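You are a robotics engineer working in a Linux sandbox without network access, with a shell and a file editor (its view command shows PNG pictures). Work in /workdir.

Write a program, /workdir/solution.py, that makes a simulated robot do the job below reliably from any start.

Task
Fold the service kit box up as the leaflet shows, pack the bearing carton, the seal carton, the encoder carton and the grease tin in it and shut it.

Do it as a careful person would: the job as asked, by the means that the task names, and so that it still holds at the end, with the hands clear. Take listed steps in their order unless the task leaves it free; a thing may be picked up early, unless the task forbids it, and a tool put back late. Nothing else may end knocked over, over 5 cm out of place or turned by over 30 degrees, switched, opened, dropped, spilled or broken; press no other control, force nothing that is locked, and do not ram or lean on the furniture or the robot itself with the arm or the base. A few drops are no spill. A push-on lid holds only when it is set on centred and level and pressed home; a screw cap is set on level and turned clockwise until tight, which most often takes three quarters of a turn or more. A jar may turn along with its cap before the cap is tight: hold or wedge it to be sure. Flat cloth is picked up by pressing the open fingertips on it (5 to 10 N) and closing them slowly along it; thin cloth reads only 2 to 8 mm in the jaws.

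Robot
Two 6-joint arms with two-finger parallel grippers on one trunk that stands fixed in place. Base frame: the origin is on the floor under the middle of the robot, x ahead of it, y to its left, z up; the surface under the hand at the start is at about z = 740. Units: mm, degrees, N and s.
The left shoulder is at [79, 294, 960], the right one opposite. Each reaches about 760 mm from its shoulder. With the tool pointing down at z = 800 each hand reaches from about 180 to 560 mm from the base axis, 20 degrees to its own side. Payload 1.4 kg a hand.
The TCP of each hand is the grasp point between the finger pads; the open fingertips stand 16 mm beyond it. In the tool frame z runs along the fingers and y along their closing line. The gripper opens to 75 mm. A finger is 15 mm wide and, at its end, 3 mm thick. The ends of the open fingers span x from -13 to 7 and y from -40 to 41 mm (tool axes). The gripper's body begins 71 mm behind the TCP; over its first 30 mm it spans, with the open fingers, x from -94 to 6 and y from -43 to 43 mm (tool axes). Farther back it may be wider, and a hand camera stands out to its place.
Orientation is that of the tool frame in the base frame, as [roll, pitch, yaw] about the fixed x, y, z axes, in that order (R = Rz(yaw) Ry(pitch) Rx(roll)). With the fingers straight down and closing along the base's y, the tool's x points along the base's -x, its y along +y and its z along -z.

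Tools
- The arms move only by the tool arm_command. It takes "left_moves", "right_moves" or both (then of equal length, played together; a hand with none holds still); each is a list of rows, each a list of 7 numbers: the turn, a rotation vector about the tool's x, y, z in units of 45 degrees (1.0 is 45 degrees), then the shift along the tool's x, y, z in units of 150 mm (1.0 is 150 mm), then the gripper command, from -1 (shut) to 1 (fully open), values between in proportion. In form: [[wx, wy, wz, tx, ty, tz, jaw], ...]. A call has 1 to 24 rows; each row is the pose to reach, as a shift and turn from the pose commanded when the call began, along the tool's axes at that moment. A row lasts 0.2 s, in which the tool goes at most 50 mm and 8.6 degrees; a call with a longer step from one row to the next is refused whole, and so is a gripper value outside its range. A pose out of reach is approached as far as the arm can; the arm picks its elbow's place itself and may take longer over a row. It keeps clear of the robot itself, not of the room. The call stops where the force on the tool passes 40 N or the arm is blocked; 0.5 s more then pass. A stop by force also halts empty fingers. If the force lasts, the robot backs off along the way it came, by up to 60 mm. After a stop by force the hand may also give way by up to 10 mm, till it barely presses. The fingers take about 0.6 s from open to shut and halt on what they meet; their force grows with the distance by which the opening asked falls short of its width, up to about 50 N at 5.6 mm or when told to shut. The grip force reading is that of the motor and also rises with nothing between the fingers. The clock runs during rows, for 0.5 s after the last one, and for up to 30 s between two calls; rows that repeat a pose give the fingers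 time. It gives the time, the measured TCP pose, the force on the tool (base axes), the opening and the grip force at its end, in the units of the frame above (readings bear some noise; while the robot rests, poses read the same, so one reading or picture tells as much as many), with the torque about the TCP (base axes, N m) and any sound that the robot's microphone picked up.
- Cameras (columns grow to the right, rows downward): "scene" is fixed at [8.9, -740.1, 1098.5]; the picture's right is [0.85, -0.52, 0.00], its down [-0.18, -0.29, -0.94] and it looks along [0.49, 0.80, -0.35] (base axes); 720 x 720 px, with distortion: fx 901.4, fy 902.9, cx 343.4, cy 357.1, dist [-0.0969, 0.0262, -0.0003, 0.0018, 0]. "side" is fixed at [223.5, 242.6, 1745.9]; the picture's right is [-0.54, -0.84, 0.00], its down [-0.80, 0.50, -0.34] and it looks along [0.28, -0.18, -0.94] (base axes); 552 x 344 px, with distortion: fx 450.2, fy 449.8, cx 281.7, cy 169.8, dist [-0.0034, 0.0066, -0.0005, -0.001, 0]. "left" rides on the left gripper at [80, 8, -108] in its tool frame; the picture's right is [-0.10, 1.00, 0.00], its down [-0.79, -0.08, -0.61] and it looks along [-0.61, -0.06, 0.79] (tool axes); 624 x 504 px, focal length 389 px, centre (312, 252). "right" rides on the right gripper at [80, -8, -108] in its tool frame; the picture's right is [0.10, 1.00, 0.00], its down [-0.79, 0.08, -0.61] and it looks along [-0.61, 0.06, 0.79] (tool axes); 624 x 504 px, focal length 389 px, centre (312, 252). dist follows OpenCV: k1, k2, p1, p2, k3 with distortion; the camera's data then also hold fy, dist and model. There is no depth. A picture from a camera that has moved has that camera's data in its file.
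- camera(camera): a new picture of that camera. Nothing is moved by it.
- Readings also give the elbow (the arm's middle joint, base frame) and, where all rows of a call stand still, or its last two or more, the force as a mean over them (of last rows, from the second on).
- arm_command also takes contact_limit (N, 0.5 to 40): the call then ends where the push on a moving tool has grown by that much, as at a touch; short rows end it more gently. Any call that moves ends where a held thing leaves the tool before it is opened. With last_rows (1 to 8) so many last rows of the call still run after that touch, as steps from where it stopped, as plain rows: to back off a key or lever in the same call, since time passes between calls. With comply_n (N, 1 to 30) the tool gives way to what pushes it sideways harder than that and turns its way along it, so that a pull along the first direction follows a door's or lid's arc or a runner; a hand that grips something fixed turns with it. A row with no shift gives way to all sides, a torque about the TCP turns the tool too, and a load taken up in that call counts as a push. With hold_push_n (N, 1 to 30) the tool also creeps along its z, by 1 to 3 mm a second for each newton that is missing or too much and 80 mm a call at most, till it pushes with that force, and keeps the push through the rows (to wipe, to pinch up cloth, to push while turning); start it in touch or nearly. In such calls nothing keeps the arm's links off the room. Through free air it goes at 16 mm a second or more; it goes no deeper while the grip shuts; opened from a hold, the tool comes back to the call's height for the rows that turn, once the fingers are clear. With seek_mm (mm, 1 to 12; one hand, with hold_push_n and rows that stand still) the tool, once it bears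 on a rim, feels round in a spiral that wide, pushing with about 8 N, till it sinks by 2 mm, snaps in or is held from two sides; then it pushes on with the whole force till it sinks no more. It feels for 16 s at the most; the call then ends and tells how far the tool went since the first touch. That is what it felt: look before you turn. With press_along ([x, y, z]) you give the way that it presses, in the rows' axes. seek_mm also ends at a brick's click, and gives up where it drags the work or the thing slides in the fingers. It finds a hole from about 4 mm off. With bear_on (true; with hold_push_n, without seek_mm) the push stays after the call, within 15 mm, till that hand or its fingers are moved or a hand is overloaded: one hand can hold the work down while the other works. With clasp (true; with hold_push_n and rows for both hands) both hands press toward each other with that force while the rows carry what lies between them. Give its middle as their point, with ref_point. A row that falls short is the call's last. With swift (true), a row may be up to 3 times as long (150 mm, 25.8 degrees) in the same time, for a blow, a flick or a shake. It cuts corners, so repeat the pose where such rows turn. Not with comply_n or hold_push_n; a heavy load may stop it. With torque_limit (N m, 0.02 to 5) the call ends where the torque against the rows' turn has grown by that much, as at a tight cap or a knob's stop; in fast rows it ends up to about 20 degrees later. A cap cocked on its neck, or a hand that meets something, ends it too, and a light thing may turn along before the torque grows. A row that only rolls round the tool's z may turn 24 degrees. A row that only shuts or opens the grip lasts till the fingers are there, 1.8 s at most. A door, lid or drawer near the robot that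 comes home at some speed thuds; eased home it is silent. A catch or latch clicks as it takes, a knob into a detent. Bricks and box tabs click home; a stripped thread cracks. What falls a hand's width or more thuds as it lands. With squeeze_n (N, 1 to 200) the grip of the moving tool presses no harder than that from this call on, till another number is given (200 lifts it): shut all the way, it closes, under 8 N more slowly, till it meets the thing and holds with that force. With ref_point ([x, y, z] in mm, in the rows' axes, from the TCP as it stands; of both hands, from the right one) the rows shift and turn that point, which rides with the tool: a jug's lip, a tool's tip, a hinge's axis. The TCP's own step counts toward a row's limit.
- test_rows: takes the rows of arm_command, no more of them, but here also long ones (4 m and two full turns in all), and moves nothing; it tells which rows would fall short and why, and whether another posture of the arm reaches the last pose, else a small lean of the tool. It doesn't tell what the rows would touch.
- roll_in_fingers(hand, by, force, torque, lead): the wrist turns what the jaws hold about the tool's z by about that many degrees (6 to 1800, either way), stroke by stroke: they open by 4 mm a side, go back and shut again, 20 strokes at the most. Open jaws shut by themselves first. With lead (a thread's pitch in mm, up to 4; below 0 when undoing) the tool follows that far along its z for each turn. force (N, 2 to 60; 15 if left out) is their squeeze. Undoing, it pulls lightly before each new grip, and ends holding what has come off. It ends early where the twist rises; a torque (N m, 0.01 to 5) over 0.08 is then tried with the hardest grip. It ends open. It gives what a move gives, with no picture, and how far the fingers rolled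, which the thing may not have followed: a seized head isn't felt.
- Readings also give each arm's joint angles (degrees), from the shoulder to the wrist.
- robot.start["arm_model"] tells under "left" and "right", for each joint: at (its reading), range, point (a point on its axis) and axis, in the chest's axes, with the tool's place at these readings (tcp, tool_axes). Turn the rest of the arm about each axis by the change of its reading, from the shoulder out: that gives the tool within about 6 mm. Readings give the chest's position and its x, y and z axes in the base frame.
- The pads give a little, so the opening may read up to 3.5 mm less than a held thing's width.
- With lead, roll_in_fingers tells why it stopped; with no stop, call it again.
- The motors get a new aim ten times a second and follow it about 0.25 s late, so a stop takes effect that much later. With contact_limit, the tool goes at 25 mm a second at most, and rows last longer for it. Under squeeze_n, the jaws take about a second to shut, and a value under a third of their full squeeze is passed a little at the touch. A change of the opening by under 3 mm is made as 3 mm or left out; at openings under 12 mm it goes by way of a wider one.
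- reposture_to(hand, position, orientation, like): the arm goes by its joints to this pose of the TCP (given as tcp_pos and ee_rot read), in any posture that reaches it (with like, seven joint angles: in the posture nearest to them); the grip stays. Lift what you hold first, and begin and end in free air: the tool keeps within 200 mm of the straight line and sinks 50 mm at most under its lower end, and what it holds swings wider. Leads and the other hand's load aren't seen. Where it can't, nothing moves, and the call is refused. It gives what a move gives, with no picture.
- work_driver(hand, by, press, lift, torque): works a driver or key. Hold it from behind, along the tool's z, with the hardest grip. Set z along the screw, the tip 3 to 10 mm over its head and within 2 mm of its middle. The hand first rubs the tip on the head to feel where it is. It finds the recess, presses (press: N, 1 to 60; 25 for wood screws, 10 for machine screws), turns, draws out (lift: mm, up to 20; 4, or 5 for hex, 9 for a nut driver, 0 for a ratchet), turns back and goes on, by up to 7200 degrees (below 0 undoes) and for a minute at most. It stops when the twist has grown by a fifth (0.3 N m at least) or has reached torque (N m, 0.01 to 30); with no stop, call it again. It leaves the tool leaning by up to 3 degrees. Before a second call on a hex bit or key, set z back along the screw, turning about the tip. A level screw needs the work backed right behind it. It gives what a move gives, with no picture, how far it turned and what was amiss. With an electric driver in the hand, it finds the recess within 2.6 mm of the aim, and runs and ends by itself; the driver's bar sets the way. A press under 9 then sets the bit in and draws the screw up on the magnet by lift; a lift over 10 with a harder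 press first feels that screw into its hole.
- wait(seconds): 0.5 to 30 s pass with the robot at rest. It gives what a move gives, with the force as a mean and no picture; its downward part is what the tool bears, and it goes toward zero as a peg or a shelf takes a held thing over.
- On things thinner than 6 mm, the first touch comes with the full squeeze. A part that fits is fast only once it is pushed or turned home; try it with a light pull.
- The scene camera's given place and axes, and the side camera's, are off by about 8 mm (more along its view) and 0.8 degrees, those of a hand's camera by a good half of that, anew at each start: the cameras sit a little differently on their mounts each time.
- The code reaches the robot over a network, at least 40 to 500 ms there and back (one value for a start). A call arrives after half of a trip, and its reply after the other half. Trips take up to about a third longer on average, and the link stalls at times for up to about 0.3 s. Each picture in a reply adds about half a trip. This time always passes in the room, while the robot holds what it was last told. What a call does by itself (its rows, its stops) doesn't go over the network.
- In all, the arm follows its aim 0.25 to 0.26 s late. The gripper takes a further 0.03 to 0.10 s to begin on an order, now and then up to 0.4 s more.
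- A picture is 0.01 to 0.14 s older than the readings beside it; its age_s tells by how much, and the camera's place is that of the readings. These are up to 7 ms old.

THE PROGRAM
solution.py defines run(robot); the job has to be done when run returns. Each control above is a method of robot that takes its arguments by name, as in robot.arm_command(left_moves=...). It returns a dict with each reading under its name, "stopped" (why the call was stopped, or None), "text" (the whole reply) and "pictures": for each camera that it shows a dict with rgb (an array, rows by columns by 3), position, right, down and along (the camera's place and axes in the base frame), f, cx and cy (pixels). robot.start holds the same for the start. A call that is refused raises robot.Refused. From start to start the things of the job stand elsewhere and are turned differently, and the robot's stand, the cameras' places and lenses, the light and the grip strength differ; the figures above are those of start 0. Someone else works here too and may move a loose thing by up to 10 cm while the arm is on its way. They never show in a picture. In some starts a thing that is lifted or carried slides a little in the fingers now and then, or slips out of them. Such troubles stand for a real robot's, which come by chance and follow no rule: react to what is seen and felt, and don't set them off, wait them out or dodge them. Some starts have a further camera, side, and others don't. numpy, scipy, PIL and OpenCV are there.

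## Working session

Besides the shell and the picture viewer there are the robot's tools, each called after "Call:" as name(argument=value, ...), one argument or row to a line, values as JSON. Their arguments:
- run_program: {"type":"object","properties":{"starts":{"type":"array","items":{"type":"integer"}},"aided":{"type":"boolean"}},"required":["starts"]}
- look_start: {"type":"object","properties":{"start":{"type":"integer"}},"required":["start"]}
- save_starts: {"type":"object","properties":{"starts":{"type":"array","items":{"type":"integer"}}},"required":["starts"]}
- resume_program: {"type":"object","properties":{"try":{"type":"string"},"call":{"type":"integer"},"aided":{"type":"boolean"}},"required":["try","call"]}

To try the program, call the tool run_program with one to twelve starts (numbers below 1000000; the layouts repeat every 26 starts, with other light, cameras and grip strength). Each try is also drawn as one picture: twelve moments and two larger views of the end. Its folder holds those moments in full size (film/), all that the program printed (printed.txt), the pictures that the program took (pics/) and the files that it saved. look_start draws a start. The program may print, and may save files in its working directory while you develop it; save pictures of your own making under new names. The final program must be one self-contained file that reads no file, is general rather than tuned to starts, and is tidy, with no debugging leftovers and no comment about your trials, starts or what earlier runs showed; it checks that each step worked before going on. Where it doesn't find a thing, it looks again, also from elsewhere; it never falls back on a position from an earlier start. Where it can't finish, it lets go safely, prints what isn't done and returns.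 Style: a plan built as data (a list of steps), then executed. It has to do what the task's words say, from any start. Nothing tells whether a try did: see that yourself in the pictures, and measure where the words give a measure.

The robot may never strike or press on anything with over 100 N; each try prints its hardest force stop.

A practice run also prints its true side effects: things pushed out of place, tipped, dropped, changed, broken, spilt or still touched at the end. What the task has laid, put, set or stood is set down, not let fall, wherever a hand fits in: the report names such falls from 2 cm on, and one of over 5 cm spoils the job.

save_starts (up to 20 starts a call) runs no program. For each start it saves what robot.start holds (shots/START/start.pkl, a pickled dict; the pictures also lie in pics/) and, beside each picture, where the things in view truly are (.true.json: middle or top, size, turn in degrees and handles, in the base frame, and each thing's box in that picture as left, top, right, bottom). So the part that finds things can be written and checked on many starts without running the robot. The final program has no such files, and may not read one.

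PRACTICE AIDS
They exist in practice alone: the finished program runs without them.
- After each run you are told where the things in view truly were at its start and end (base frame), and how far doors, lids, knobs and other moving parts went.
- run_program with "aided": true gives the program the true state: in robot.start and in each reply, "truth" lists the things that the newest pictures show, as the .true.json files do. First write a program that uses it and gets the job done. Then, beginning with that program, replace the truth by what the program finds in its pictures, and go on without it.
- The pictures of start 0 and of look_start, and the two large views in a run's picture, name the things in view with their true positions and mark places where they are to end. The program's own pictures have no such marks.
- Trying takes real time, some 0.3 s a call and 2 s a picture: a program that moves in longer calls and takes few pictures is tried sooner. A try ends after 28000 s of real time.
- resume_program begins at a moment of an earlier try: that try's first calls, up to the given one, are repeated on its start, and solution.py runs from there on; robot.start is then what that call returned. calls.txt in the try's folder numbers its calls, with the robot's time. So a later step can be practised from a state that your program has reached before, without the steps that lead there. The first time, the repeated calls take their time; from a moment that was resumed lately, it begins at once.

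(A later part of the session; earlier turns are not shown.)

```bash
cd /workdir/dev; cat p7d_lid.py p7e_pack.py p7f_main.py
```

```text
# ------------------------------------------------------------------ the lid

class LidStep(Step):
    """The helping hand holds the box by a wall, at its front."""

    def touched(self):
        return family("back")

    def creases(self):
        return {"back": (0, 45), "lid": (0, 15)}

    def progress(self, job):
        return lid_slope(job.box)

    def spoilt(self, job):
        return self.progress(job) < 7

    def helpers(self, job, box):
        return hold_ways(box, {"front": (-40, 0, 40), "side+": (-48,), "side-": (-48,)})

    def act(self, job, worker, helper):
        grip = hold(job, helper)
        job.move(helper.hand, replace(grip, force=-12 * EZ))
        job.approach(worker)
        self.work(job, worker)
        release(job, helper.hand, grip)
        job.look(worker.hand, helper.hand, folds=self.creases())


class Peel(LidStep):
    """Take the lid off the table by its flap."""

    def prepare(self, job):
        """A back ear that has been knocked out would lock the back wall."""
        for ear in ("back ear+", "back ear-") * (self.tries < 2):
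            job.review({ear: (55, 105)})
            if job.box.angles[ear] < 79:
                raise Trouble("a back ear stands in its way")

    @staticmethod
    def path(box, crease, end):
        shapes = [box.folded({"back": back, "lid": min(back / 2, 10), "flap": box.angles["flap"] - min(back / 4, 5)})
                  for back in np.linspace(box.angles["back"], end, 8)]
        return [wall_grip(crease, shape, 0) for shape in shapes]

    def workers(self, job, box):
        ways = []
        for (hand, crease, cost), end in product(stances(box, "flap", (-25, 0, 25)), (55, 48, 42)):
            path = self.path(box, crease, end)
            goals = [drawn_back(path[0], 55), drawn_back(path[0], 0), path[-1], drawn_back(path[2], 55)]
            ways.append(Way(hand, goals, cost + (55 - end) / 8 * (1 + self.tries), (crease, end)))
        return ways

    def work(self, job, way):
        hand, path = way.hand, self.path(job.box, *way.detail)
        shift = job.aim(hand, drawn_back(path[0], 35))
        job.move(hand, path[0].shifted(shift, jaw=36), step=20)
        job.move(hand, path[0].shifted(shift), hold=3, squeeze_n=20)
        job.move(hand, *path)
        job.aim(hand, path[-1], 3)
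        job.move(hand, *path[:1:-1], *(drawn_back(path[2], by) for by in (0, 0, 55)))


# The lid's way: the back wall's angle and the lid's, how far along the lid the leading fingertip is,
# the hand's roll, its opening and its push. At the end the other finger stands behind the back wall.
LID_WAY = np.array([(8, 0, 125, -70, 0, 0), (20, 2, 124, -70, 0, 0.5), (32, 6, 120, -70, 0, 1), (50, 9, 100, -66, 0, 1.5),
                    (75, 10, 78, -58, 0, 2), (91, 14, 62, -48, 0, 2.5), (90, 30, 60, -42, OPEN, 2.5), (90, 45, 60, -38, OPEN, 3),
                    (90, 68, 60, -38, OPEN, 3.5), (90, 90, 60, -34, OPEN, 6)])
LOWEST_LID = 14.0  # the least slope under which the hand fits; a lower lid is wedged up
FLEX = 0.4  # mm that a fingertip yields to each newton without the readings showing it


def lid_slope(box):
    return box.angles["back"] + box.angles["lid"]


def lid_goal(box, crease, slope):
    """The leading fingertip on the lid's outer face, when the lid has turned this far in all."""
    back, lid, along, roll, jaw, push = (np.interp(slope, LID_WAY[:, :2].sum(1), column) for column in LID_WAY.T)
    crease, shape = crease.on(box), box.folded({"back": back, "lid": lid})
    off = np.interp(slope, (8, 22, 38, 140, 150), (17, 11, 4, 3.5, 1.5))
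    point = shape.on("lid", crease.stance[0], LID_V + along, FLEX * push - off)
    return Goal(point, crease.axes(roll), jaw, vec(0, crease.camera * jaw / 2, TIP), push * crease.ray(slope + 90))


def push_ways(box, end):
    ways = []
    for hand, crease, _ in stances(box, "back", (-30, 0, 30), (-40, -25, -10, 10, 25, 40)):
        goals = [lid_goal(box, crease, slope) for slope in np.linspace(max(lid_slope(box), LOWEST_LID), end, 5)]
        behind = goals[0].slack().shifted(85 * crease.out)
        ways.append(Way(hand, [behind] + goals, (abs(crease.lean) + abs(crease.stance[0])) / 60, crease))
    return ways


def push_lid(job, way, begin, end, shifts):
    for slope in [s for s in (30, 50, 70, 88, 104, 120, 135, 144, 150, 155) if begin + 3 < s <= end]:
        job.track({way.hand: lid_goal(job.box, way.detail, slope)}, shifts, step=20)
        job.note("  slope %.0f" % slope, shifts[way.hand].round(), job.arms[way.hand].load.round(), job.spy.angles())


def get_under_lid(job, way):
    first = lid_goal(job.box, way.detail, max(lid_slope(job.box), LOWEST_LID))
    job.move(way.hand, first.shifted(job.aim(way.hand, first.slack().shifted(85 * way.detail.out), 2) - 3 * EZ))


class Raise(LidStep):
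    """Push the lid up till the back wall stands, which sets its crease."""

    def workers(self, job, box):
        return push_ways(box, 104)

    def rank_helpers(self, job, ways, box):
        return job.plan(ways, box.folded({"back": 90, "lid": 18}))

    def work(self, job, way):
        get_under_lid(job, way)
        push_lid(job, way, lid_slope(job.box), 104, {way.hand: np.zeros(3)})
        back = [lid_goal(job.box, way.detail, slope).slack() for slope in (85, 70, 55, 40)]
        job.move(way.hand, *back, back[-1].shifted(70 * way.detail.out))


class Shut(Step):
    """One hand pushes the lid over. The other one first keeps the box from sliding, then steers the flap in."""
    LEAN = 54.0
    # The lid's slope, the flap's angle, the push on the flap and the added push on the lid.
    TUCKING = ((152, 76, 1, 0), (153, 88, 3.5, 0), (154, 100, 6, 0), (154, 108, 7.5, 0), (154, 108, 7.5, 0), (158, 108, 7.5, 0),
               (162, 107, 7.5, 0), (166, 104, 7, 1), (168, 103, 7, 2), (171, 96, 4, 2))

    def done(self, job):
        """Only the flap's hold inside the front wall keeps the lid down."""
        return lid_slope(job.box) > 172

    def touched(self):
        return family("back")

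    def creases(self):
        return {"back": (20, 95), "lid": (0, 95)}

    def from_front(self, box, v, height, push=0.0):
        """The open hand leans so far that its fingers' sloping edges stand upright."""
        return Goal(box.at(0, v, height), tool_axes(box.yaw - 90, self.LEAN), OPEN, vec(-5, 0, TIP), push * box.axes[:, 1])

    def on_flap(self, box, slope, flap, push):
        """The fingertips on the flap's outer face. The push takes the lid back till its wings meet the ears."""
        shape = box.folded({"back": 90 - min(push, 4), "lid": slope - 90 + min(push, 4), "flap": flap})
        _, v, height = (shape.on("flap", 0, FLAP_V + 27, FLEX * push - CARD / 2) - box.at(0, 0)) @ box.axes
        return self.from_front(box, v, max(height, 63), push)

    def workers(self, job, box):
        return push_ways(box, 160)

    def helpers(self, job, box):
        goals = [self.from_front(box, v, height) for v, height in ((-116, 39), (-81, 39), (-61, 76))]
        return [Way(hand, goals) for hand in HANDS]

    def rank_helpers(self, job, ways, box):
        return job.plan(ways, box, family("back"))

    def act(self, job, worker, helper):
        front, rear, shifts = helper.hand, worker.hand, {worker.hand: np.zeros(3)}
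        job.approach(helper)
        ahead, stop = -job.box.axes[:, 1], self.from_front(job.box, -HALF_V + 1, 39)
        job.move(front, stop.shifted(job.aim(front, stop.shifted(10 * ahead)) - ahead), step=8)
        job.approach(worker)
        get_under_lid(job, worker)
        push_lid(job, worker, lid_slope(job.box), 135, shifts)
        job.move(front, job.arms[front].goal.shifted(25 * ahead), self.from_front(job.box, -112, 100))
        push_lid(job, worker, 135, 150, shifts)
        job.look(front, folds={"back": (80, 95), "lid": (45, 80)})
        job.ck()
        box = job.box
        seen = lid_slope(box)
        shifts[front] = job.aim(front, self.on_flap(box, seen + 1, box.angles["flap"], 0).shifted(18 * ahead))
        for slope, flap, push, press in self.TUCKING:
            on_flap = self.on_flap(box, max(slope + (seen - 150) * np.clip((166 - slope) / 12, 0, 1), seen), flap, push)
            on_lid = lid_goal(box, worker.detail, slope - 3)
            on_lid = replace(on_lid, force=on_lid.force + 0.5 * push * ahead - press * EZ)
            job.track({front: on_flap, rear: on_lid}, shifts, 0.5, step=10)
            job.note("  tuck", slope, flap, [job.miss(h, g).round() for h, g in ((front, on_flap), (rear, on_lid))], [job.arms[h].load.round() for h in (front, rear)], job.spy.angles())
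        if job.miss(rear, on_lid)[2] < -7:
            raise Trouble("the flap did not go in")
        free = on_flap.slack().shifted(shifts[front])
        job.follow({front: [free, free.shifted(40 * ahead + 6 * EZ)], rear: [lid_goal(box, worker.detail, 172).shifted(shifts[rear])]}, step=12)
        home = lid_goal(box, worker.detail, 180).shifted(shifts[rear])
        job.move(rear, home, step=12, hold=3)
        job.move(rear, home.slack(), home.slack().shifted(70 * EZ - 30 * ahead))
        flap = box.angles["flap"]
        job.belief.assume([FOLD["flap"]], 88, 1.0)
        job.look(front, rear, folds={"back": (60, 95), "lid": (45, 95)})
        if not self.done(job):
            job.belief.assume([FOLD["flap"]], flap, 10.0)
            raise Trouble("it did not stay shut")


# ------------------------------------------------------------------ packing

CELLS = {"bearing carton": (-40, -33), "seal carton": (40, -29), "encoder carton": (-39, 33), "grease tin": (42, 36)}
CARRY_LEANS = (-20, 0, 15, 30, 40, 48)
PAD = vec(-1, 0, 9)


def rake(job, name):
    """Draw a thing nearer that the jaws cannot get round: the shut fingers lie over its far edge."""
    thing, ways = job.things[name], []
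    for hand, lean, spin, beyond in product(HANDS, range(40, 69, 3), (0, -45, 45, -75, 75), (4, 9, 14)):
        toward = heading(ARM_BASE[hand] - thing.centre)
        inward = rot(EZ, toward) @ EX
        behind = Goal(thing.centre + 3 * EZ - (thing.half[0] + beyond) * inward, tool_axes(toward, lean) @ rot(EZ, spin), 0)
        drawn = behind.shifted(100 * inward, force=-2 * EZ)
        ways.append(Way(hand, [behind.shifted(30 * EZ), behind, drawn, drawn.slack().shifted(50 * EZ)], lean / 15 - beyond / 10))
    way = job.plan(ways, job.box, [name])[0]
    job.note("rake", way.hand, way.cost, way.goals[1].axes[:, 2], way.goals[1].point)
    job.make_room(way)
    job.travel(way.hand, way.goals[0])
    shift, (_, behind, drawn, lifted) = job.aim(way.hand, way.goals[0]), way.goals
    job.move(way.hand, behind.shifted(shift, force=drawn.force), drawn.shifted(shift), step=10)
    job.note("raked", job.arms[way.hand].at(), job.arms[way.hand].load)
    job.move(way.hand, lifted)
    job.rest(way.hand)


class Pack(Step):
    """Put a thing down in its corner of the box."""

    def done(self, job):
        """It lies in the box, clear of where the wings and the flap will come."""
        if self.name not in job.things:
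            return False
        thing = job.things[self.name]
        points = corners((-1, 1), (-1, 1), [0]) * thing.half * (0.8 if "tin" in self.name else 1) @ thing.axes.T + thing.centre
        return bool((np.abs((points - job.box.at(0, 4)) @ job.box.axes)[:, :2] < (83, 72)).all())

    def creases(self):
        return {}

    def progress(self, job):
        return 0.0

    def spoilt(self, job):
        return not self.done(job)

    def prepare(self, job):
        job.find(self.name)
        for _ in range(3):
            far = min(np.linalg.norm((job.things[self.name].centre - base) * LEVEL) for base in ARM_BASE.values()) > 620
            if not far or any(w.cost < 5 for w in rank(job.body, self.pickers(job), job.blocks([self.name]), job.edge)):
                break
            rake(job, self.name)
            job.find(self.name)

    def outcome(self, box):
        return box

    @staticmethod
    def astride(foot, facing, lean, jaw):
        """The middle of the pads over a place, and the fingertips just clear of it."""
        axes = tool_axes(facing, lean)
        return Goal(foot + (3.5 + (axes @ (PAD - tip_point(lean)))[2]) * EZ, axes, jaw, PAD)

    @staticmethod
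    def hover(down):
        """From here the hand's camera has the place in view."""
        return down.shifted(85 * EZ - 70 * down.axes[:, 2] * LEVEL)

    def grasp(self, thing, turn, lean):
        return self.astride(thing.centre - thing.half[2] * EZ, heading(thing.axes[:, 0]) + turn, lean, OPEN)

    def pickers(self, job):
        thing, ways, round_ = job.things[self.name], [], "tin" in self.name
        for turn, lean, hand in product(range(0, 360, 15), CARRY_LEANS, HANDS):
            width, askew = 2 * thing.half[int((turn + 45) % 180 < 90)], 0 if round_ else abs(wrap(4 * turn)) / 4
            if width < 55 and askew < 20:
                down = self.grasp(thing, turn, lean)
                ways.append(Way(hand, [self.hover(down), down.shifted(85 * EZ), down], abs(lean - 5) / 60 + askew / 10, (turn, lean, width)))
        return ways

    def workers(self, job, box):
        ways = []
        for facing, lean, hand in product(range(0, 360, 90), CARRY_LEANS, HANDS):
            down = self.astride(box.at(*CELLS[self.name]), box.yaw + facing, lean, 60)
            ways.append(Way(hand, [down.shifted(85 * EZ), down, self.hover(down)], 0.5 * ("encoder" in self.name and facing % 180 > 0), (facing, lean)))
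        return ways

    def choose(self, job, box):
        picks, places = job.plan(self.pickers(job), box, [self.name]), job.plan(self.workers(job, box), box, CELLS)
        tilt = lambda a, b: abs(a.detail[1] - b.detail[1])
        pairs = [(a, b) for a, b in product(picks, places) if a.hand == b.hand and tilt(a, b) <= 20]
        if not pairs:
            raise Trouble("it cannot be both taken and set down")
        pick, place = min(pairs, key=lambda pair: pair[0].cost + pair[1].cost + tilt(*pair) / 8)
        return replace(pick, cost=0.0), place

    def act(self, job, pick, place):
        hand, arm, (turn, lean, width), cell = pick.hand, job.arms[pick.hand], pick.detail, CELLS[self.name]
        before = job.things[self.name]
        job.travel(hand, pick.goals[0])
        if not job.spot(self.name, job.look(hand), before.centre, 60):
            raise Trouble("it is not where it was")
        thing = job.things[self.name]
        turned = wrap(2 * (heading(thing.axes[:, 0]) - heading(before.axes[:, 0]))) / 2
        if thing.half[0] - thing.half[1] < 3:
            turned, width = wrap(4 * turned) / 4, 2 * thing.half[0]
        if np.linalg.norm(thing.centre - before.centre) > 25 or abs(turned) > 20:
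            raise Trouble("it has moved")
        down = self.grasp(replace(thing, axes=before.axes), turn + turned, lean)
        job.move(hand, down.shifted(55 * EZ))
        down = down.shifted(job.aim(hand, down.shifted(24 * EZ)))
        job.move(hand, down, step=15)
        job.move(hand, replace(down, jaw=0), hold=3, squeeze_n=20)
        job.note("  gripped", arm.width, width, arm.at(down.offset).round(), arm.load.round(1))
        if abs(arm.width - width) > 9 and abs(arm.width - 2 * thing.half[2]) > 4:
            raise Trouble("the fingers did not close on it")
        job.held[hand], width = self.name, arm.width
        job.move(hand, down.shifted(85 * EZ, jaw=0), carrying=True)
        job.travel(hand, replace(place.goals[0], jaw=0))
        job.look(hand)
        facing, leaning = place.detail
        down = self.astride(job.box.at(*cell, 25 * sind(abs(lean - leaning))), job.box.yaw + facing, leaning, 0)
        down = down.shifted(job.aim(hand, down.shifted(60 * EZ)))
        job.move(hand, down.shifted(10 * EZ), replace(down, force=-5 * EZ), step=15, carrying=True)
        job.note("  set", arm.width, (arm.at(down.offset) - job.box.at(*cell, 4)).round(), arm.load.round(1))
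        job.held[hand] = None
        down = replace(down, jaw=width + 14)
        job.move(hand, down, hold=2)
        job.move(hand, down.shifted(85 * EZ), self.hover(down))
        if not job.spot(self.name, job.look(hand), down.point, 90):
            raise Trouble("it is not seen in the box")
        job.note("  at", ((job.things[self.name].centre - job.box.at(0, 0)) @ job.box.axes).round())


# ----------------------------------------------------------------- the plan

def make_plan(job):
    """The steps in the leaflet's order, but that the lid's wings and flap and the front wall's top are creased while
    they lie flat. If no side is in easy reach, a wing or the flap comes first: the blank is then slid by it."""
    near, far = "-+" if cosd(job.box.yaw) > 0 else "+-"
    sides = [[Pinch(name, 35, STARTED), Fold(name, 66, 55)] for name in ("side" + near, "side" + far)]
    rims = [[Pinch(name, 35, STARTED), Fold(name, *angles)]
            for name, angles in (("wing" + far, (87, 83, 172)), ("wing" + near, (87, 83, 172)), ("flap", (68, 60, 130)))]
    ease = {steps[0].name: sum(effort(job, step, job.box)[0] for step in steps) for steps in sides + rims}
    easiest = lambda steps: ease[steps[0].name]
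    sides.sort(key=easiest)
    plan = list(min(rims, key=easiest)) if easiest(sides[0]) > 2 * GOOD_ENOUGH else []
    plan += sides[0] + sides[1] + [Press(steps[0].name, 89, 85) for steps in sides]
    hem = Pinch("top", 20, 12)
    hem.optional = True
    plan.insert(2 * (effort(job, hem, job.box)[0] > hem.comfort), hem)
    plan += [Twist(f"{end} ear{mark}", 91, 83) for end in ("front", "back") for mark in (near, far)]
    plan += [Curl("top", 25, 21), Hoist("front", 28, 18), Roll("inner", 100, 90)]
    plan += sum(rims, []) + [Peel("back", 15, 11), Raise("back", 35, 27)]
    return plan + [Pack(name) for name in CELLS] + [Shut("lid", 90)]


def attempt(job, steps):
    """Try the first of the steps once."""
    step, before = steps[0], steps[0].progress(job)
    job.whim = 0.8 * max(step.setbacks - 1, 0)
    for hand in HANDS:
        job.body.align(hand)
    try:
        step.prepare(job)
        step.act(job, *arrange(job, steps, step.comfort + 3 * bool(step.tries) * (step.setbacks != 3)))
    finally:
        step.tries += 1
        step.setbacks = step.setbacks + 1 if step.progress(job) < before + 3 else 0


def carry_out(job, plan):
    """Do the steps in their order, and go back to those whose work has come undone. Returns the steps that are left."""
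    todo, troubles = list(plan), 0
    while todo and troubles < ATTEMPTS:
        try:
            if troubles:
                job.review(todo[0].creases())
                todo = [step for step in plan if step in todo or step.hopeful() and step.spoilt(job)]
            step = todo[0]
            if step.done(job) or step.optional and not step.hopeful():
                step.optional, todo, troubles = True, todo[1:], 0
                job.ck()
            elif step.hopeful():
                attempt(job, todo)
                troubles = 0
            else:
                break
        except (Trouble, ValueError, ArithmeticError) as trouble:
            print(f"{todo[0]}: {trouble}")
            job.note("TROUBLE", todo[0], repr(trouble))
            job.let_go()
            troubles += 1
    return [step for step in plan if step in todo or isinstance(step, Pack) and not step.done(job)]


def run(robot):
    job = Job(robot)
    try:
        job.survey()
        left = carry_out(job, make_plan(job))
    except (Trouble, ValueError, ArithmeticError) as trouble:
        left = [f"any step ({trouble})"]
    job.let_go()
    print("Not done: " + ", ".join(map(str, left)) if left else "The box is folded, packed and shut.")
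```

```bash
cd /workdir/dev; cat p3_box.py dbg.py x3.py; cat p2_robot.py
```

```text
# ---------------------------------------------------------- the box's shape
# Box frame: origin in the middle of the floor, u across, v toward the lid.

TABLE, CARD = 740.0, 3.0
HALF_U, HALF_V, WALL = 91.5, 81.6, 53.0
EAR_V, ROLL_V, LID_V, FLAP_V, WING_U = 78.2, 141.5, 134.6, 287.4, 87.0


@dataclass
class Panel:
    parent: str
    pivot: np.ndarray
    axis: np.ndarray
    outline: np.ndarray


def make_panels():
    def panel(parent, pivot, axis, outline):
        points = np.array([(*p, 0) for p in outline], float)
        if np.cross(points, np.roll(points, -1, 0))[:, 2].sum() < 0:
            points = points[::-1]
        return Panel(parent, vec(*pivot, 0), np.asarray(axis, float), points)

    def both_halves(half):
        return half + [(-u, v) for u, v in reversed(half)]

    panels = {
        "floor": panel("", (0, 0), EX, both_halves([(HALF_U, -HALF_V), (HALF_U, HALF_V)])),
        "front": panel("floor", (0, -HALF_V), -EX, both_halves([(HALF_U, -HALF_V), (HALF_U, -LID_V)])),
        "top": panel("front", (0, -LID_V), -EX, both_halves([(89, -LID_V), (89, -ROLL_V)])),
        "inner": panel("top", (0, -ROLL_V), -EX, both_halves(
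            [(89, -ROLL_V), (86.5, -192.2), (68, -192.2), (66, -195), (36, -195), (34, -192.2)])),
        "back": panel("floor", (0, HALF_V), EX, both_halves([(HALF_U, HALF_V), (HALF_U, LID_V)])),
        "lid": panel("back", (0, LID_V), EX, both_halves([(WING_U, LID_V), (WING_U, FLAP_V)])),
        "flap": panel("lid", (0, FLAP_V), EX, both_halves([(82, FLAP_V), (70, 331.8)])),
    }
    ear = [(94, EAR_V), (142.6, EAR_V), (142.6, 118.7), (132.6, 139), (94, 139)]
    wing = [(WING_U, 140.5), (102.5, 148), (119, 167.2), (130.8, 192), (130.8, 264.5), (WING_U, 282)]
    for s, mark in ((1, "+"), (-1, "-")):
        side = [(HALF_U, -EAR_V), (HALF_U + WALL, -EAR_V), (HALF_U + WALL, EAR_V), (HALF_U, EAR_V)]
        panels["side" + mark] = panel("floor", (s * HALF_U, 0), -s * EY, [(s * u, v) for u, v in side])
        panels["wing" + mark] = panel("lid", (s * WING_U, 0), -s * EY, [(s * u, v) for u, v in wing])
        for t, end in ((-1, "front"), (1, "back")):
            panels[f"{end} ear{mark}"] = panel("side" + mark, (0, t * EAR_V), t * EX, [(s * u, t * v) for u, v in ear])
    return panels


PANELS = make_panels()


def edge_samples(spacing=5.0):
    """Points along the panels' edges: panel index, place, direction."""
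    rows = []
    for k, p in enumerate(PANELS.values()):
        for a, b in zip(p.outline, np.roll(p.outline, -1, 0)):
            count = int(np.linalg.norm(b - a) / spacing)
            rows += [(k, a + (b - a) * (i + 0.5) / count, unit(b - a)) for i in range(count)]
    return [np.array(column) for column in zip(*rows)]


def blank_map():
    """The panel that each cell of the flat blank belongs to, four cells to the millimetre."""
    cells = np.full((2800, 2800), 255, np.uint8)
    for k, p in enumerate(PANELS.values()):
        cv2.fillPoly(cells, [(4 * p.outline[:, 1::-1] + 1400).round().astype(np.int32)], k)
    return cells


EDGE_PANEL, EDGE_PLACE, EDGE_ALONG = edge_samples()
BLANK_MAP = blank_map()


@dataclass
class Box:
    """Where the box lies and how far each crease is folded."""
    centre: np.ndarray
    yaw: float
    angles: dict = field(default_factory=lambda: dict.fromkeys(PANELS, 0.0))

    @property
    def axes(self):
        return rot(EZ, self.yaw)

    def at(self, u, v, height=0.0):
        """A place given from the floor's upper face."""
        return vec(*self.centre, TABLE + CARD) + self.axes @ vec(u, v, height)

    def folded(self, angles):
        return replace(self, angles={**self.angles, **angles})

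    def toward(self, other, share):
        return replace(self, centre=self.centre + (other.centre - self.centre) * share, yaw=self.yaw + (other.yaw - self.yaw) * share)

    def distance(self, other):
        """About how far its ends have to go."""
        return np.linalg.norm(other.centre - self.centre) + 3 * abs(wrap(other.yaw - self.yaw))

    def holds(self, point):
        return bool((np.abs((point - self.at(0, 0)) @ self.axes)[:2] < (HALF_U - 12, HALF_V - 12)).all())

    def outline(self):
        """Points along the edges of all panels."""
        return np.concatenate([EDGE_PLACE[EDGE_PANEL == k][::3] @ r.T + t for k, (r, t) in enumerate(list(self.frames().values())[1:])])

    def frames(self):
        out = {"": (self.axes, vec(*self.centre, TABLE + CARD / 2))}
        for name, p in PANELS.items():
            (r, t), own = out[p.parent], rot(p.axis, self.angles[name])
            out[name] = r @ own, t + r @ (p.pivot - own @ p.pivot)
        return out

    def on(self, name, u, v, height=0.0):
        """Where a point of the flat blank has gone with its panel."""
        r, t = self.frames()[name]
        return r @ vec(u, v, height) + t

    def solids(self):
        """The corners of each panel, given from the box's foot."""
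        frames = replace(self, centre=np.zeros(2), yaw=0.0).frames()
        return [(1, (np.vstack([p.outline - CARD / 2 * EZ, p.outline + CARD / 2 * EZ]) @ frames[n][0].T + frames[n][1] - TABLE * EZ))
                for n, p in PANELS.items()]

    def first_hit(self, origin, rays):
        """After how many of its lengths each ray meets the card."""
        nearest = np.full(rays.shape[:-1], np.inf)
        for k, (r, t) in enumerate(list(self.frames().values())[1:]):
            start, ahead = (origin - t) @ r, rays @ r
            for level in (-CARD / 2, CARD / 2):
                far = (level - start[2]) / (ahead[..., 2] + 1e-9)
                cell = np.clip(4 * (start[:2] + far[..., None] * ahead[..., :2]) + 1400.5, 0, 2799).astype(int)
                nearest = np.where((BLANK_MAP[cell[..., 0], cell[..., 1]] == k) & (far > 0), np.minimum(nearest, far), nearest)
        return nearest


# ---- development aids
import pickle, os, glob
class Spy:
    """Wraps the robot: counts calls, keeps the truth, logs."""
    def __init__(s, robot):
        s.r=robot; s.start=robot.start; s.Refused=robot.Refused; s.n=0; s.T={}; s.log=[]; s.take(robot.start); s.f=open('trace.txt','w')
    def take(s, r):
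        new={t['name'].replace('service kit box','').strip():t for t in r.get('truth') or []}
        s.T.update(new)
        if '' in s.T:
            b=s.T['']; R=rot(EZ,b['yaw']); loc=lambda p:(np.array(p)-b['centre'])@R
            for child,parent,k,sg,h in (('lid','back wall',1,1,81.6),('wall top','front wall',1,-1,81.6)):
                if child in new and parent not in new:
                    p=loc(new[child]['pivot']); s.T[parent]={'now':math.degrees(math.atan2(p[2],sg*p[k]-h))}
    def __getattr__(s, name):
        def call(**kw):
            r=getattr(s.r,name)(**kw); s.n+=1; s.take(r)
            s.log.append((s.n,name,{k:v for k,v in r.items() if k!='pictures'},{c:{k:v for k,v in p.items() if k!='rgb'} for c,p in (r.get('pictures') or {}).items()}))
            for x in r['text'].split('\n'):
                if 'reach' in x or 'heard' in x or 'leant' in x or x.startswith('stopped'): s.say('   !',x[:150])
            return r
        return call
    def say(s,*a):
        print(s.n,*a,file=s.f); s.f.flush()
    def ang(s,*names): return '/'.join('%.0f'%s.T[x]['now'] if x in s.T else '?' for x in names)
    def box(s):
        t=s.T['']; return vec(t['centre'][0],t['centre'][1],743),t['yaw']
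    def angles(s):
        if '' not in s.T: return ''
        t=s.T['']; return ' '.join(f"{''.join(w[0] for w in k.split())}={v['now']:.0f}" for k,v in s.T.items() if 'now' in v and abs(v['now'])>1.5)+" @%.0f,%.0f,%.0f"%(*t['centre'][:2],t['yaw'])
    def dump(s): pickle.dump(s.log,open('log.pkl','wb'))


TRUE={'side-':'left side','side+':'right side','front ear-':'left front ear','front ear+':'right front ear','back ear-':'left back ear','back ear+':'right back ear','front':'front wall','top':'wall top','inner':'inner wall','back':'back wall','lid':'lid','wing-':'left lid wing','wing+':'right lid wing','flap':'lid flap'}
SHORT={n:''.join(w[0] for w in n.split())+(n[-1] if n[-1] in '+-' else n[1]) for n in TRUE}
import time,copy
HELP=False; DEEP=False
def defl(a): return '%.0fmm %.0f°'%(np.linalg.norm(a.commanded[0]-a.read_tcp),np.linalg.norm(turn_of(a.commanded[1].T@a.read_axes)))
def plain(v):
    if isinstance(v,(Goal,Block)): return ('$',type(v).__name__,dict(v.__dict__))
    return {k:plain(x) for k,x in v.items()} if isinstance(v,dict) else copy.deepcopy(v)
def unplain(v):
    if isinstance(v,tuple) and len(v)==3 and isinstance(v[0],str) and v[0]=='$': return globals()[v[1]](**v[2])
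    return {k:unplain(x) for k,x in v.items()} if isinstance(v,dict) else copy.deepcopy(v)
def state(j): return plain({'arms':{h:a.__dict__ for h,a in j.arms.items()},'belief':{k:v for k,v in j.belief.__dict__.items() if k!='body'},'job':{k:v for k,v in j.__dict__.items() if k not in('body','arms','belief','spy','t0','plan_')}})
def set_state(j,d):
    d=unplain(d); j.__dict__.update(d['job']); j.belief.__dict__.update(d['belief'])
    for h,a in j.arms.items(): a.__dict__.update(d['arms'][h])
class Aided(Job):
    def __init__(s,spy):
        if not {'left','right'}<=set(spy.start.get('pictures') or {}): spy.start=pickle.load(open('/workdir/shots/17/start.pkl','rb'))
        super().__init__(spy); s.spy=spy; s.t0=time.time()
    def compare(s):
        T=s.spy.T; b=s.box
        if '' not in T: return 'box %.0f,%.0f,%.1f '%(*b.centre,b.yaw)+' '.join('%s=%.0f'%(SHORT[n],b.angles[n]) for n in TRUE if b.angles[n]>1.5)
        t=T['']; out='box %.0f,%.0f,%.0f d(%.0f,%.0f,%.1f) '%(*b.centre,b.yaw,*(b.centre-t['centre'][:2]),wrap(2*(b.yaw-t['yaw']))/2)
        for n in TRUE:
            v=T.get(TRUE[n],{'now':0})['now']
            if max(v,b.angles[n])>1.5: out+='%s=%.0f%s '%(SHORT[n],v,'(%+.0f)'%(b.angles[n]-v) if abs(b.angles[n]-v)>2.5 else '')
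        return out
    def survey(s):
        views=super().survey(); T=s.spy.T
        s.spy.say('survey',s.compare(),'edge',s.edge,[agreement(v,s.box) for v in views],[(n[0],None if b is None else (b.centre-T[n]['centre'] if n in T else b.centre)[:2].round().tolist()) for n,b in s.things.items()],{h:a.error.round(1).tolist() for h,a in s.arms.items()},'t=%.0f/%.0f'%(s.body.reply['time'],time.time()-s.t0)); s.ck()
    def look(s,*cams,**kw):
        d,n,t=state(s),s.spy.n,time.process_time(); tips={h:(a.at()-s.box.at(0,0))@s.box.axes for h,a in s.arms.items()}; views=None
        try:
            views=super().look(*cams,**kw); return views
        finally:
            pickle.dump((d,cams,kw,dict(s.spy.T),s.spy.n),open(f'look_{n}.pkl','wb'))
            jump=[((s.arms[h].at()-s.box.at(0,0))@s.box.axes-tips[h]).round().astype(int).tolist() for h in cams if h in HANDS]
            s.spy.say('look',''.join(c[0] for c in cams),','.join(SHORT[n] for n in named(kw.get('folds') or {})),jump,'LOST' if views is None else [agreement(v,s.box) for v in views],s.compare(),'t=%.0f/%.0f/%.1f'%(s.body.reply['time'],time.time()-s.t0,time.process_time()-t))
            if HELP and '' in s.spy.T:
                for n in TRUE:
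                    v=s.spy.T.get(TRUE[n],{'now':0})['now']
                    if abs(v-s.box.angles[n])>6: s.belief.assume([FOLD[n]],v,1.0); s.spy.say('HELPED',n)
    def note(s,tag,*a):
        if len(a)==2 and isinstance(a[1],Crease):
            h,c=a; m=s.arms[h]; o=s.arms[other(h)]; R=m.pose()[1]; f=lambda off:'(%.0f,%.0f)'%((m.at(off)-c.point)@c.out,(m.at(off)-c.point)@c.up)
            s.spy.say('  ',tag,'out',f(c.outer_tip(m.width)),'in',f(c.inner_tip(m.width)),'ph%.0f'%math.degrees(math.atan2(R[:,2]@c.out,-R[:,2]@c.up)),'w%.0f S%.0f'%(m.width,m.grip),m.load.round().astype(int).tolist(),defl(m),'|',o.load.round().astype(int).tolist(),s.spy.angles())
            if DEEP:
                dq=inverse(h,*m.commanded)-m.q; pl,sp,tcp,_=chain(h,m.q); J=np.hstack([np.cross(sp,tcp-pl)/1000,sp]); W=-np.r_[m.load,s.body.reply[h+'_wrist_torque']]
                s.spy.say('      dq',dq.round(1).tolist(),'Kdq',(np.radians(dq)*JOINT_STIFFNESS).round(2).tolist(),'tau',(J@W).round(2).tolist())
        else: s.spy.say(tag,*a)
    def ck(s): pickle.dump((state(s),s.spy.T),open(f'ck_{s.spy.n}.pkl','wb')); s.spy.say('CHECKPOINT',s.spy.n)
    def back(s,run,n):
        d,s.spy.T=pickle.load(open(f'/workdir/runs/{run}/ck_{n}.pkl','rb')); set_state(s,d); s.spy.n=n
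def from_step(job,name,count=99,attempts=1):
    global ATTEMPTS, effort
    ATTEMPTS=attempts; keep=effort; effort=lambda *a:(0,None); plan=make_plan(job); effort=keep
    job.spy.say('LEFT',[str(s) for s in carry_out(job,plan[[str(s) for s in plan].index(name):][:count])])


# ------------------------------------------------------------------ motion

OPEN, TIP = 75.0, 16.0
WORK_MIDDLE = vec(400, 0, 750)
MOST_GIVE = 102.0  # an arm that trails its command by much more counts as blocked


def true_pose(hand, q, error):
    """The TCP's pose, given the errors of the six readings and of the arm's mount."""
    tcp, axes = forward(hand, q + error[:6])
    tilt = turned_by(error[9:12])
    return (tcp - WORK_MIDDLE) @ tilt.T + WORK_MIDDLE + error[6:9], tilt @ axes


class Trouble(Exception):
    """A step did not go as planned."""


@dataclass
class Goal:
    """A point of the tool, where it is to be, and the force it is to exert there."""
    point: np.ndarray
    axes: np.ndarray
    jaw: float
    offset: np.ndarray = field(default_factory=lambda: vec(0, 0, TIP))
    force: np.ndarray = field(default_factory=lambda: np.zeros(3))
    moment: np.ndarray = field(default_factory=lambda: np.zeros(3))

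    @property
    def tcp(self):
        return self.point - apply(self.axes, self.offset)

    @classmethod
    def stack(cls, goals):
        return cls(*(np.array([getattr(g, f.name) for g in goals], float) for f in fields(cls)))

    def slack(self, **changes):
        return replace(self, force=0 * self.force, moment=0 * self.moment, **changes)

    def shifted(self, by, **changes):
        return replace(self, point=self.point + by, **changes)

    def toward(self, other, share):
        mix = lambda a, b: a + (b - a) * share
        offset = mix(self.offset, other.offset)
        axes = self.axes @ turned_by(turn_of(self.axes.T @ other.axes) * share)
        return Goal(mix(self.point, other.point), axes, mix(self.jaw, other.jaw), offset,
                    mix(self.force, other.force), mix(self.moment, other.moment))


class Arm:
    """One arm: what it was last told, what it reads, and how far the readings are off."""

    def __init__(self, name, reply):
        self.name = name
        self.error = np.zeros(12)
        self.read(reply)
        self.commanded = (self.read_tcp, self.read_axes)
        self.jaw = min(self.width, OPEN)
        self.settle()

    def read(self, reply):
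        get = lambda key: np.array(reply[f"{self.name}_{key}"], float)
        self.read_tcp = get("tcp_pos")
        self.read_axes = Rotation.from_euler("xyz", get("ee_rot"), degrees=True).as_matrix()
        self.q = inverse(self.name, self.read_tcp, self.read_axes)
        self.width, self.grip = float(get("grip_width")), float(get("finger_force"))
        self.load, self.torque = get("ft_force"), get("wrist_torque")

    def has_let_up(self):
        """Whether its load shows that the arm no longer aims where it was told. It does so after a stop, and when jaws open from a hold."""
        turns, _ = yielding(self.name, self.q, self.read_tcp, -self.load, -self.torque)
        borne, told = forward(self.name, self.q + turns)[0] - self.read_tcp, self.commanded[0] - self.read_tcp
        return np.linalg.norm(told) > 35 and borne @ told < 0.3 * told @ told

    def pose(self):
        return true_pose(self.name, self.q, self.error)

    def at(self, offset=(0, 0, TIP)):
        tcp, axes = self.pose()
        return tcp + axes @ np.asarray(offset, float)

    def settle(self):
        """Take the commanded pose as the start of the next path."""
        tcp, axes = true_pose(self.name, inverse(self.name, *self.commanded), self.error)
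        self.goal = Goal(tcp + TIP * axes[:, 2], axes, self.jaw)

    def demands(self, goal):
        """The joint readings at a goal, how much farther the joints are sent for its force, and the way that this asks of the TCP."""
        back = turned_by(-self.error[9:])
        tcp, point = ((p - WORK_MIDDLE - self.error[6:9]) @ back.T + WORK_MIDDLE for p in (goal.tcp, goal.point))
        q = inverse(self.name, tcp, back @ goal.axes)
        turns, give = yielding(self.name, q, point, goal.force, goal.moment)
        return q - self.error[:6], turns * (MOST_GIVE / np.maximum(give, MOST_GIVE))[..., None], give

    def joints_for(self, goal):
        return sum(self.demands(goal)[:2])


class Body:
    """Both arms and the cameras."""

    def __init__(self, robot):
        self.robot = robot
        self.reply = robot.start
        self.arms = {h: Arm(h, robot.start) for h in HANDS}
        self.sounds = []

    def picture(self, camera):
        return self.robot.camera(camera=camera)["pictures"][camera]

    def align(self, hand):
        """Give a hand its commanded pose outright, so that its next rows begin from a known one."""
        arm = self.arms[hand]
        position, axes = arm.commanded
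        with suppress(self.robot.Refused):
            self.reply = self.robot.reposture_to(hand=hand, position=position.tolist(), like=list(self.reply[f"{hand}_joint angles"]),
                                                 orientation=Rotation.from_matrix(axes).as_euler("xyz", degrees=True).tolist())
            arm.read(self.reply)

    def paced(self, stops, step, turn):
        """Rows through the stops, given as (joint angles, jaw) per hand, none of them too long."""
        rows = {h: [(inverse(h, *self.arms[h].commanded), self.arms[h].jaw)] for h in stops}
        for k in range(max(map(len, stops.values()))):
            legs = {h: (rows[h][-1], s[min(k, len(s) - 1)]) for h, s in stops.items()}
            count = 1
            for h, ((a, _), (b, _)) in legs.items():
                tcp, axes = forward(h, np.clip(np.linspace(a, b, 21), JOINT_LOW, JOINT_HIGH))
                turns = turn_of(axes[:-1].transpose(0, 2, 1) @ axes[1:])
                count = max(count, math.ceil(20 * np.linalg.norm(np.diff(tcp, axis=0), axis=1).max() / step),
                            math.ceil(20 * np.linalg.norm(turns, axis=1).max() / turn))
            for h, ((a, jaw_a), (b, jaw_b)) in legs.items():
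                rows[h] += zip(np.linspace(a, b, count + 1)[1:], np.linspace(jaw_a, jaw_b, count + 1)[1:])
        return {h: r[1:] for h, r in rows.items()}

    def play(self, stops, step=45.0, turn=8.0, carrying=False, **options):
        """Run the hands through their stops together. True if they got to the end."""
        while all(stops.values()):
            rows, moves, last = self.paced(stops, step, turn), {}, {}
            for h, r in rows.items():
                tcp0, axes0 = self.arms[h].commanded
                moves[f"{h}_moves"] = []
                for q, jaw in r[:24]:
                    tcp, axes = forward(h, np.clip(q, JOINT_LOW, JOINT_HIGH))
                    row = [*turn_of(axes0.T @ axes) / 45, *axes0.T @ (tcp - tcp0) / 150,
                           np.clip(2 * jaw / OPEN - 1, -1, 1)]
                    moves[f"{h}_moves"].append([float(x) for x in row])
                    last[h] = (tcp, axes), jaw
            try:
                self.reply = reply = self.robot.arm_command(**moves, **options)
            except self.robot.Refused as refusal:
                raise Trouble(str(refusal)) from None
            self.sounds += re.findall(r"click|thud|crack", "".join(re.findall(r"heard:.*", reply["text"])))
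            short = [h for h in rows if f"{h} hand out of reach" in reply["text"]]
            for h, arm in self.arms.items():
                arm.read(reply)
                if h in rows:
                    arm.commanded, arm.jaw = last[h]
                if reply["stopped"] and h in rows or h in short or arm.has_let_up():
                    self.robot.say("   ! let up", h, (arm.commanded[0] - arm.read_tcp).round(), arm.load.round())
                    arm.commanded = (arm.read_tcp, arm.read_axes)
            for h in short * (not reply["stopped"]):
                self.align(h)
            slipped = re.search(r"row (\d+).*held thing left", reply["stopped"] or "")
            if short or reply["stopped"] and (carrying or not slipped):
                for h in rows:
                    self.arms[h].settle()
                return False
            done = min(int(slipped[1]), len(r) - 1) if slipped else 24
            stops = {h: r[done:] for h, r in rows.items()}
        return True

    def follow(self, paths, step=30.0, turn=6.0, hold=0, **options):
        """Move the hands through their goals together, on straight lines."""
        stops = {h: [] for h in paths}
        for k in range(max(map(len, paths.values()))):
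            legs = {h: (self.arms[h].goal, p[min(k, len(p) - 1)]) for h, p in paths.items()}
            count = 1
            for h, (a, b) in legs.items():
                (p0, r0), (p1, r1) = (forward(h, self.arms[h].joints_for(g)) for g in (a, b))
                count = max(count, math.ceil(np.linalg.norm(p1 - p0) / step),
                            math.ceil(np.linalg.norm(turn_of(r0.T @ r1)) / turn))
            for h, (a, b) in legs.items():
                goals = [a.toward(b, (i + 1) / count) for i in range(count)]
                stops[h] += [(self.arms[h].joints_for(g), g.jaw) for g in goals]
                self.arms[h].goal = b
        return self.play({h: s + s[-1:] * hold for h, s in stops.items()}, 48.0, 8.4, **options)

    def move(self, hand, *goals, **options):
        return self.follow({hand: goals}, **options)
```

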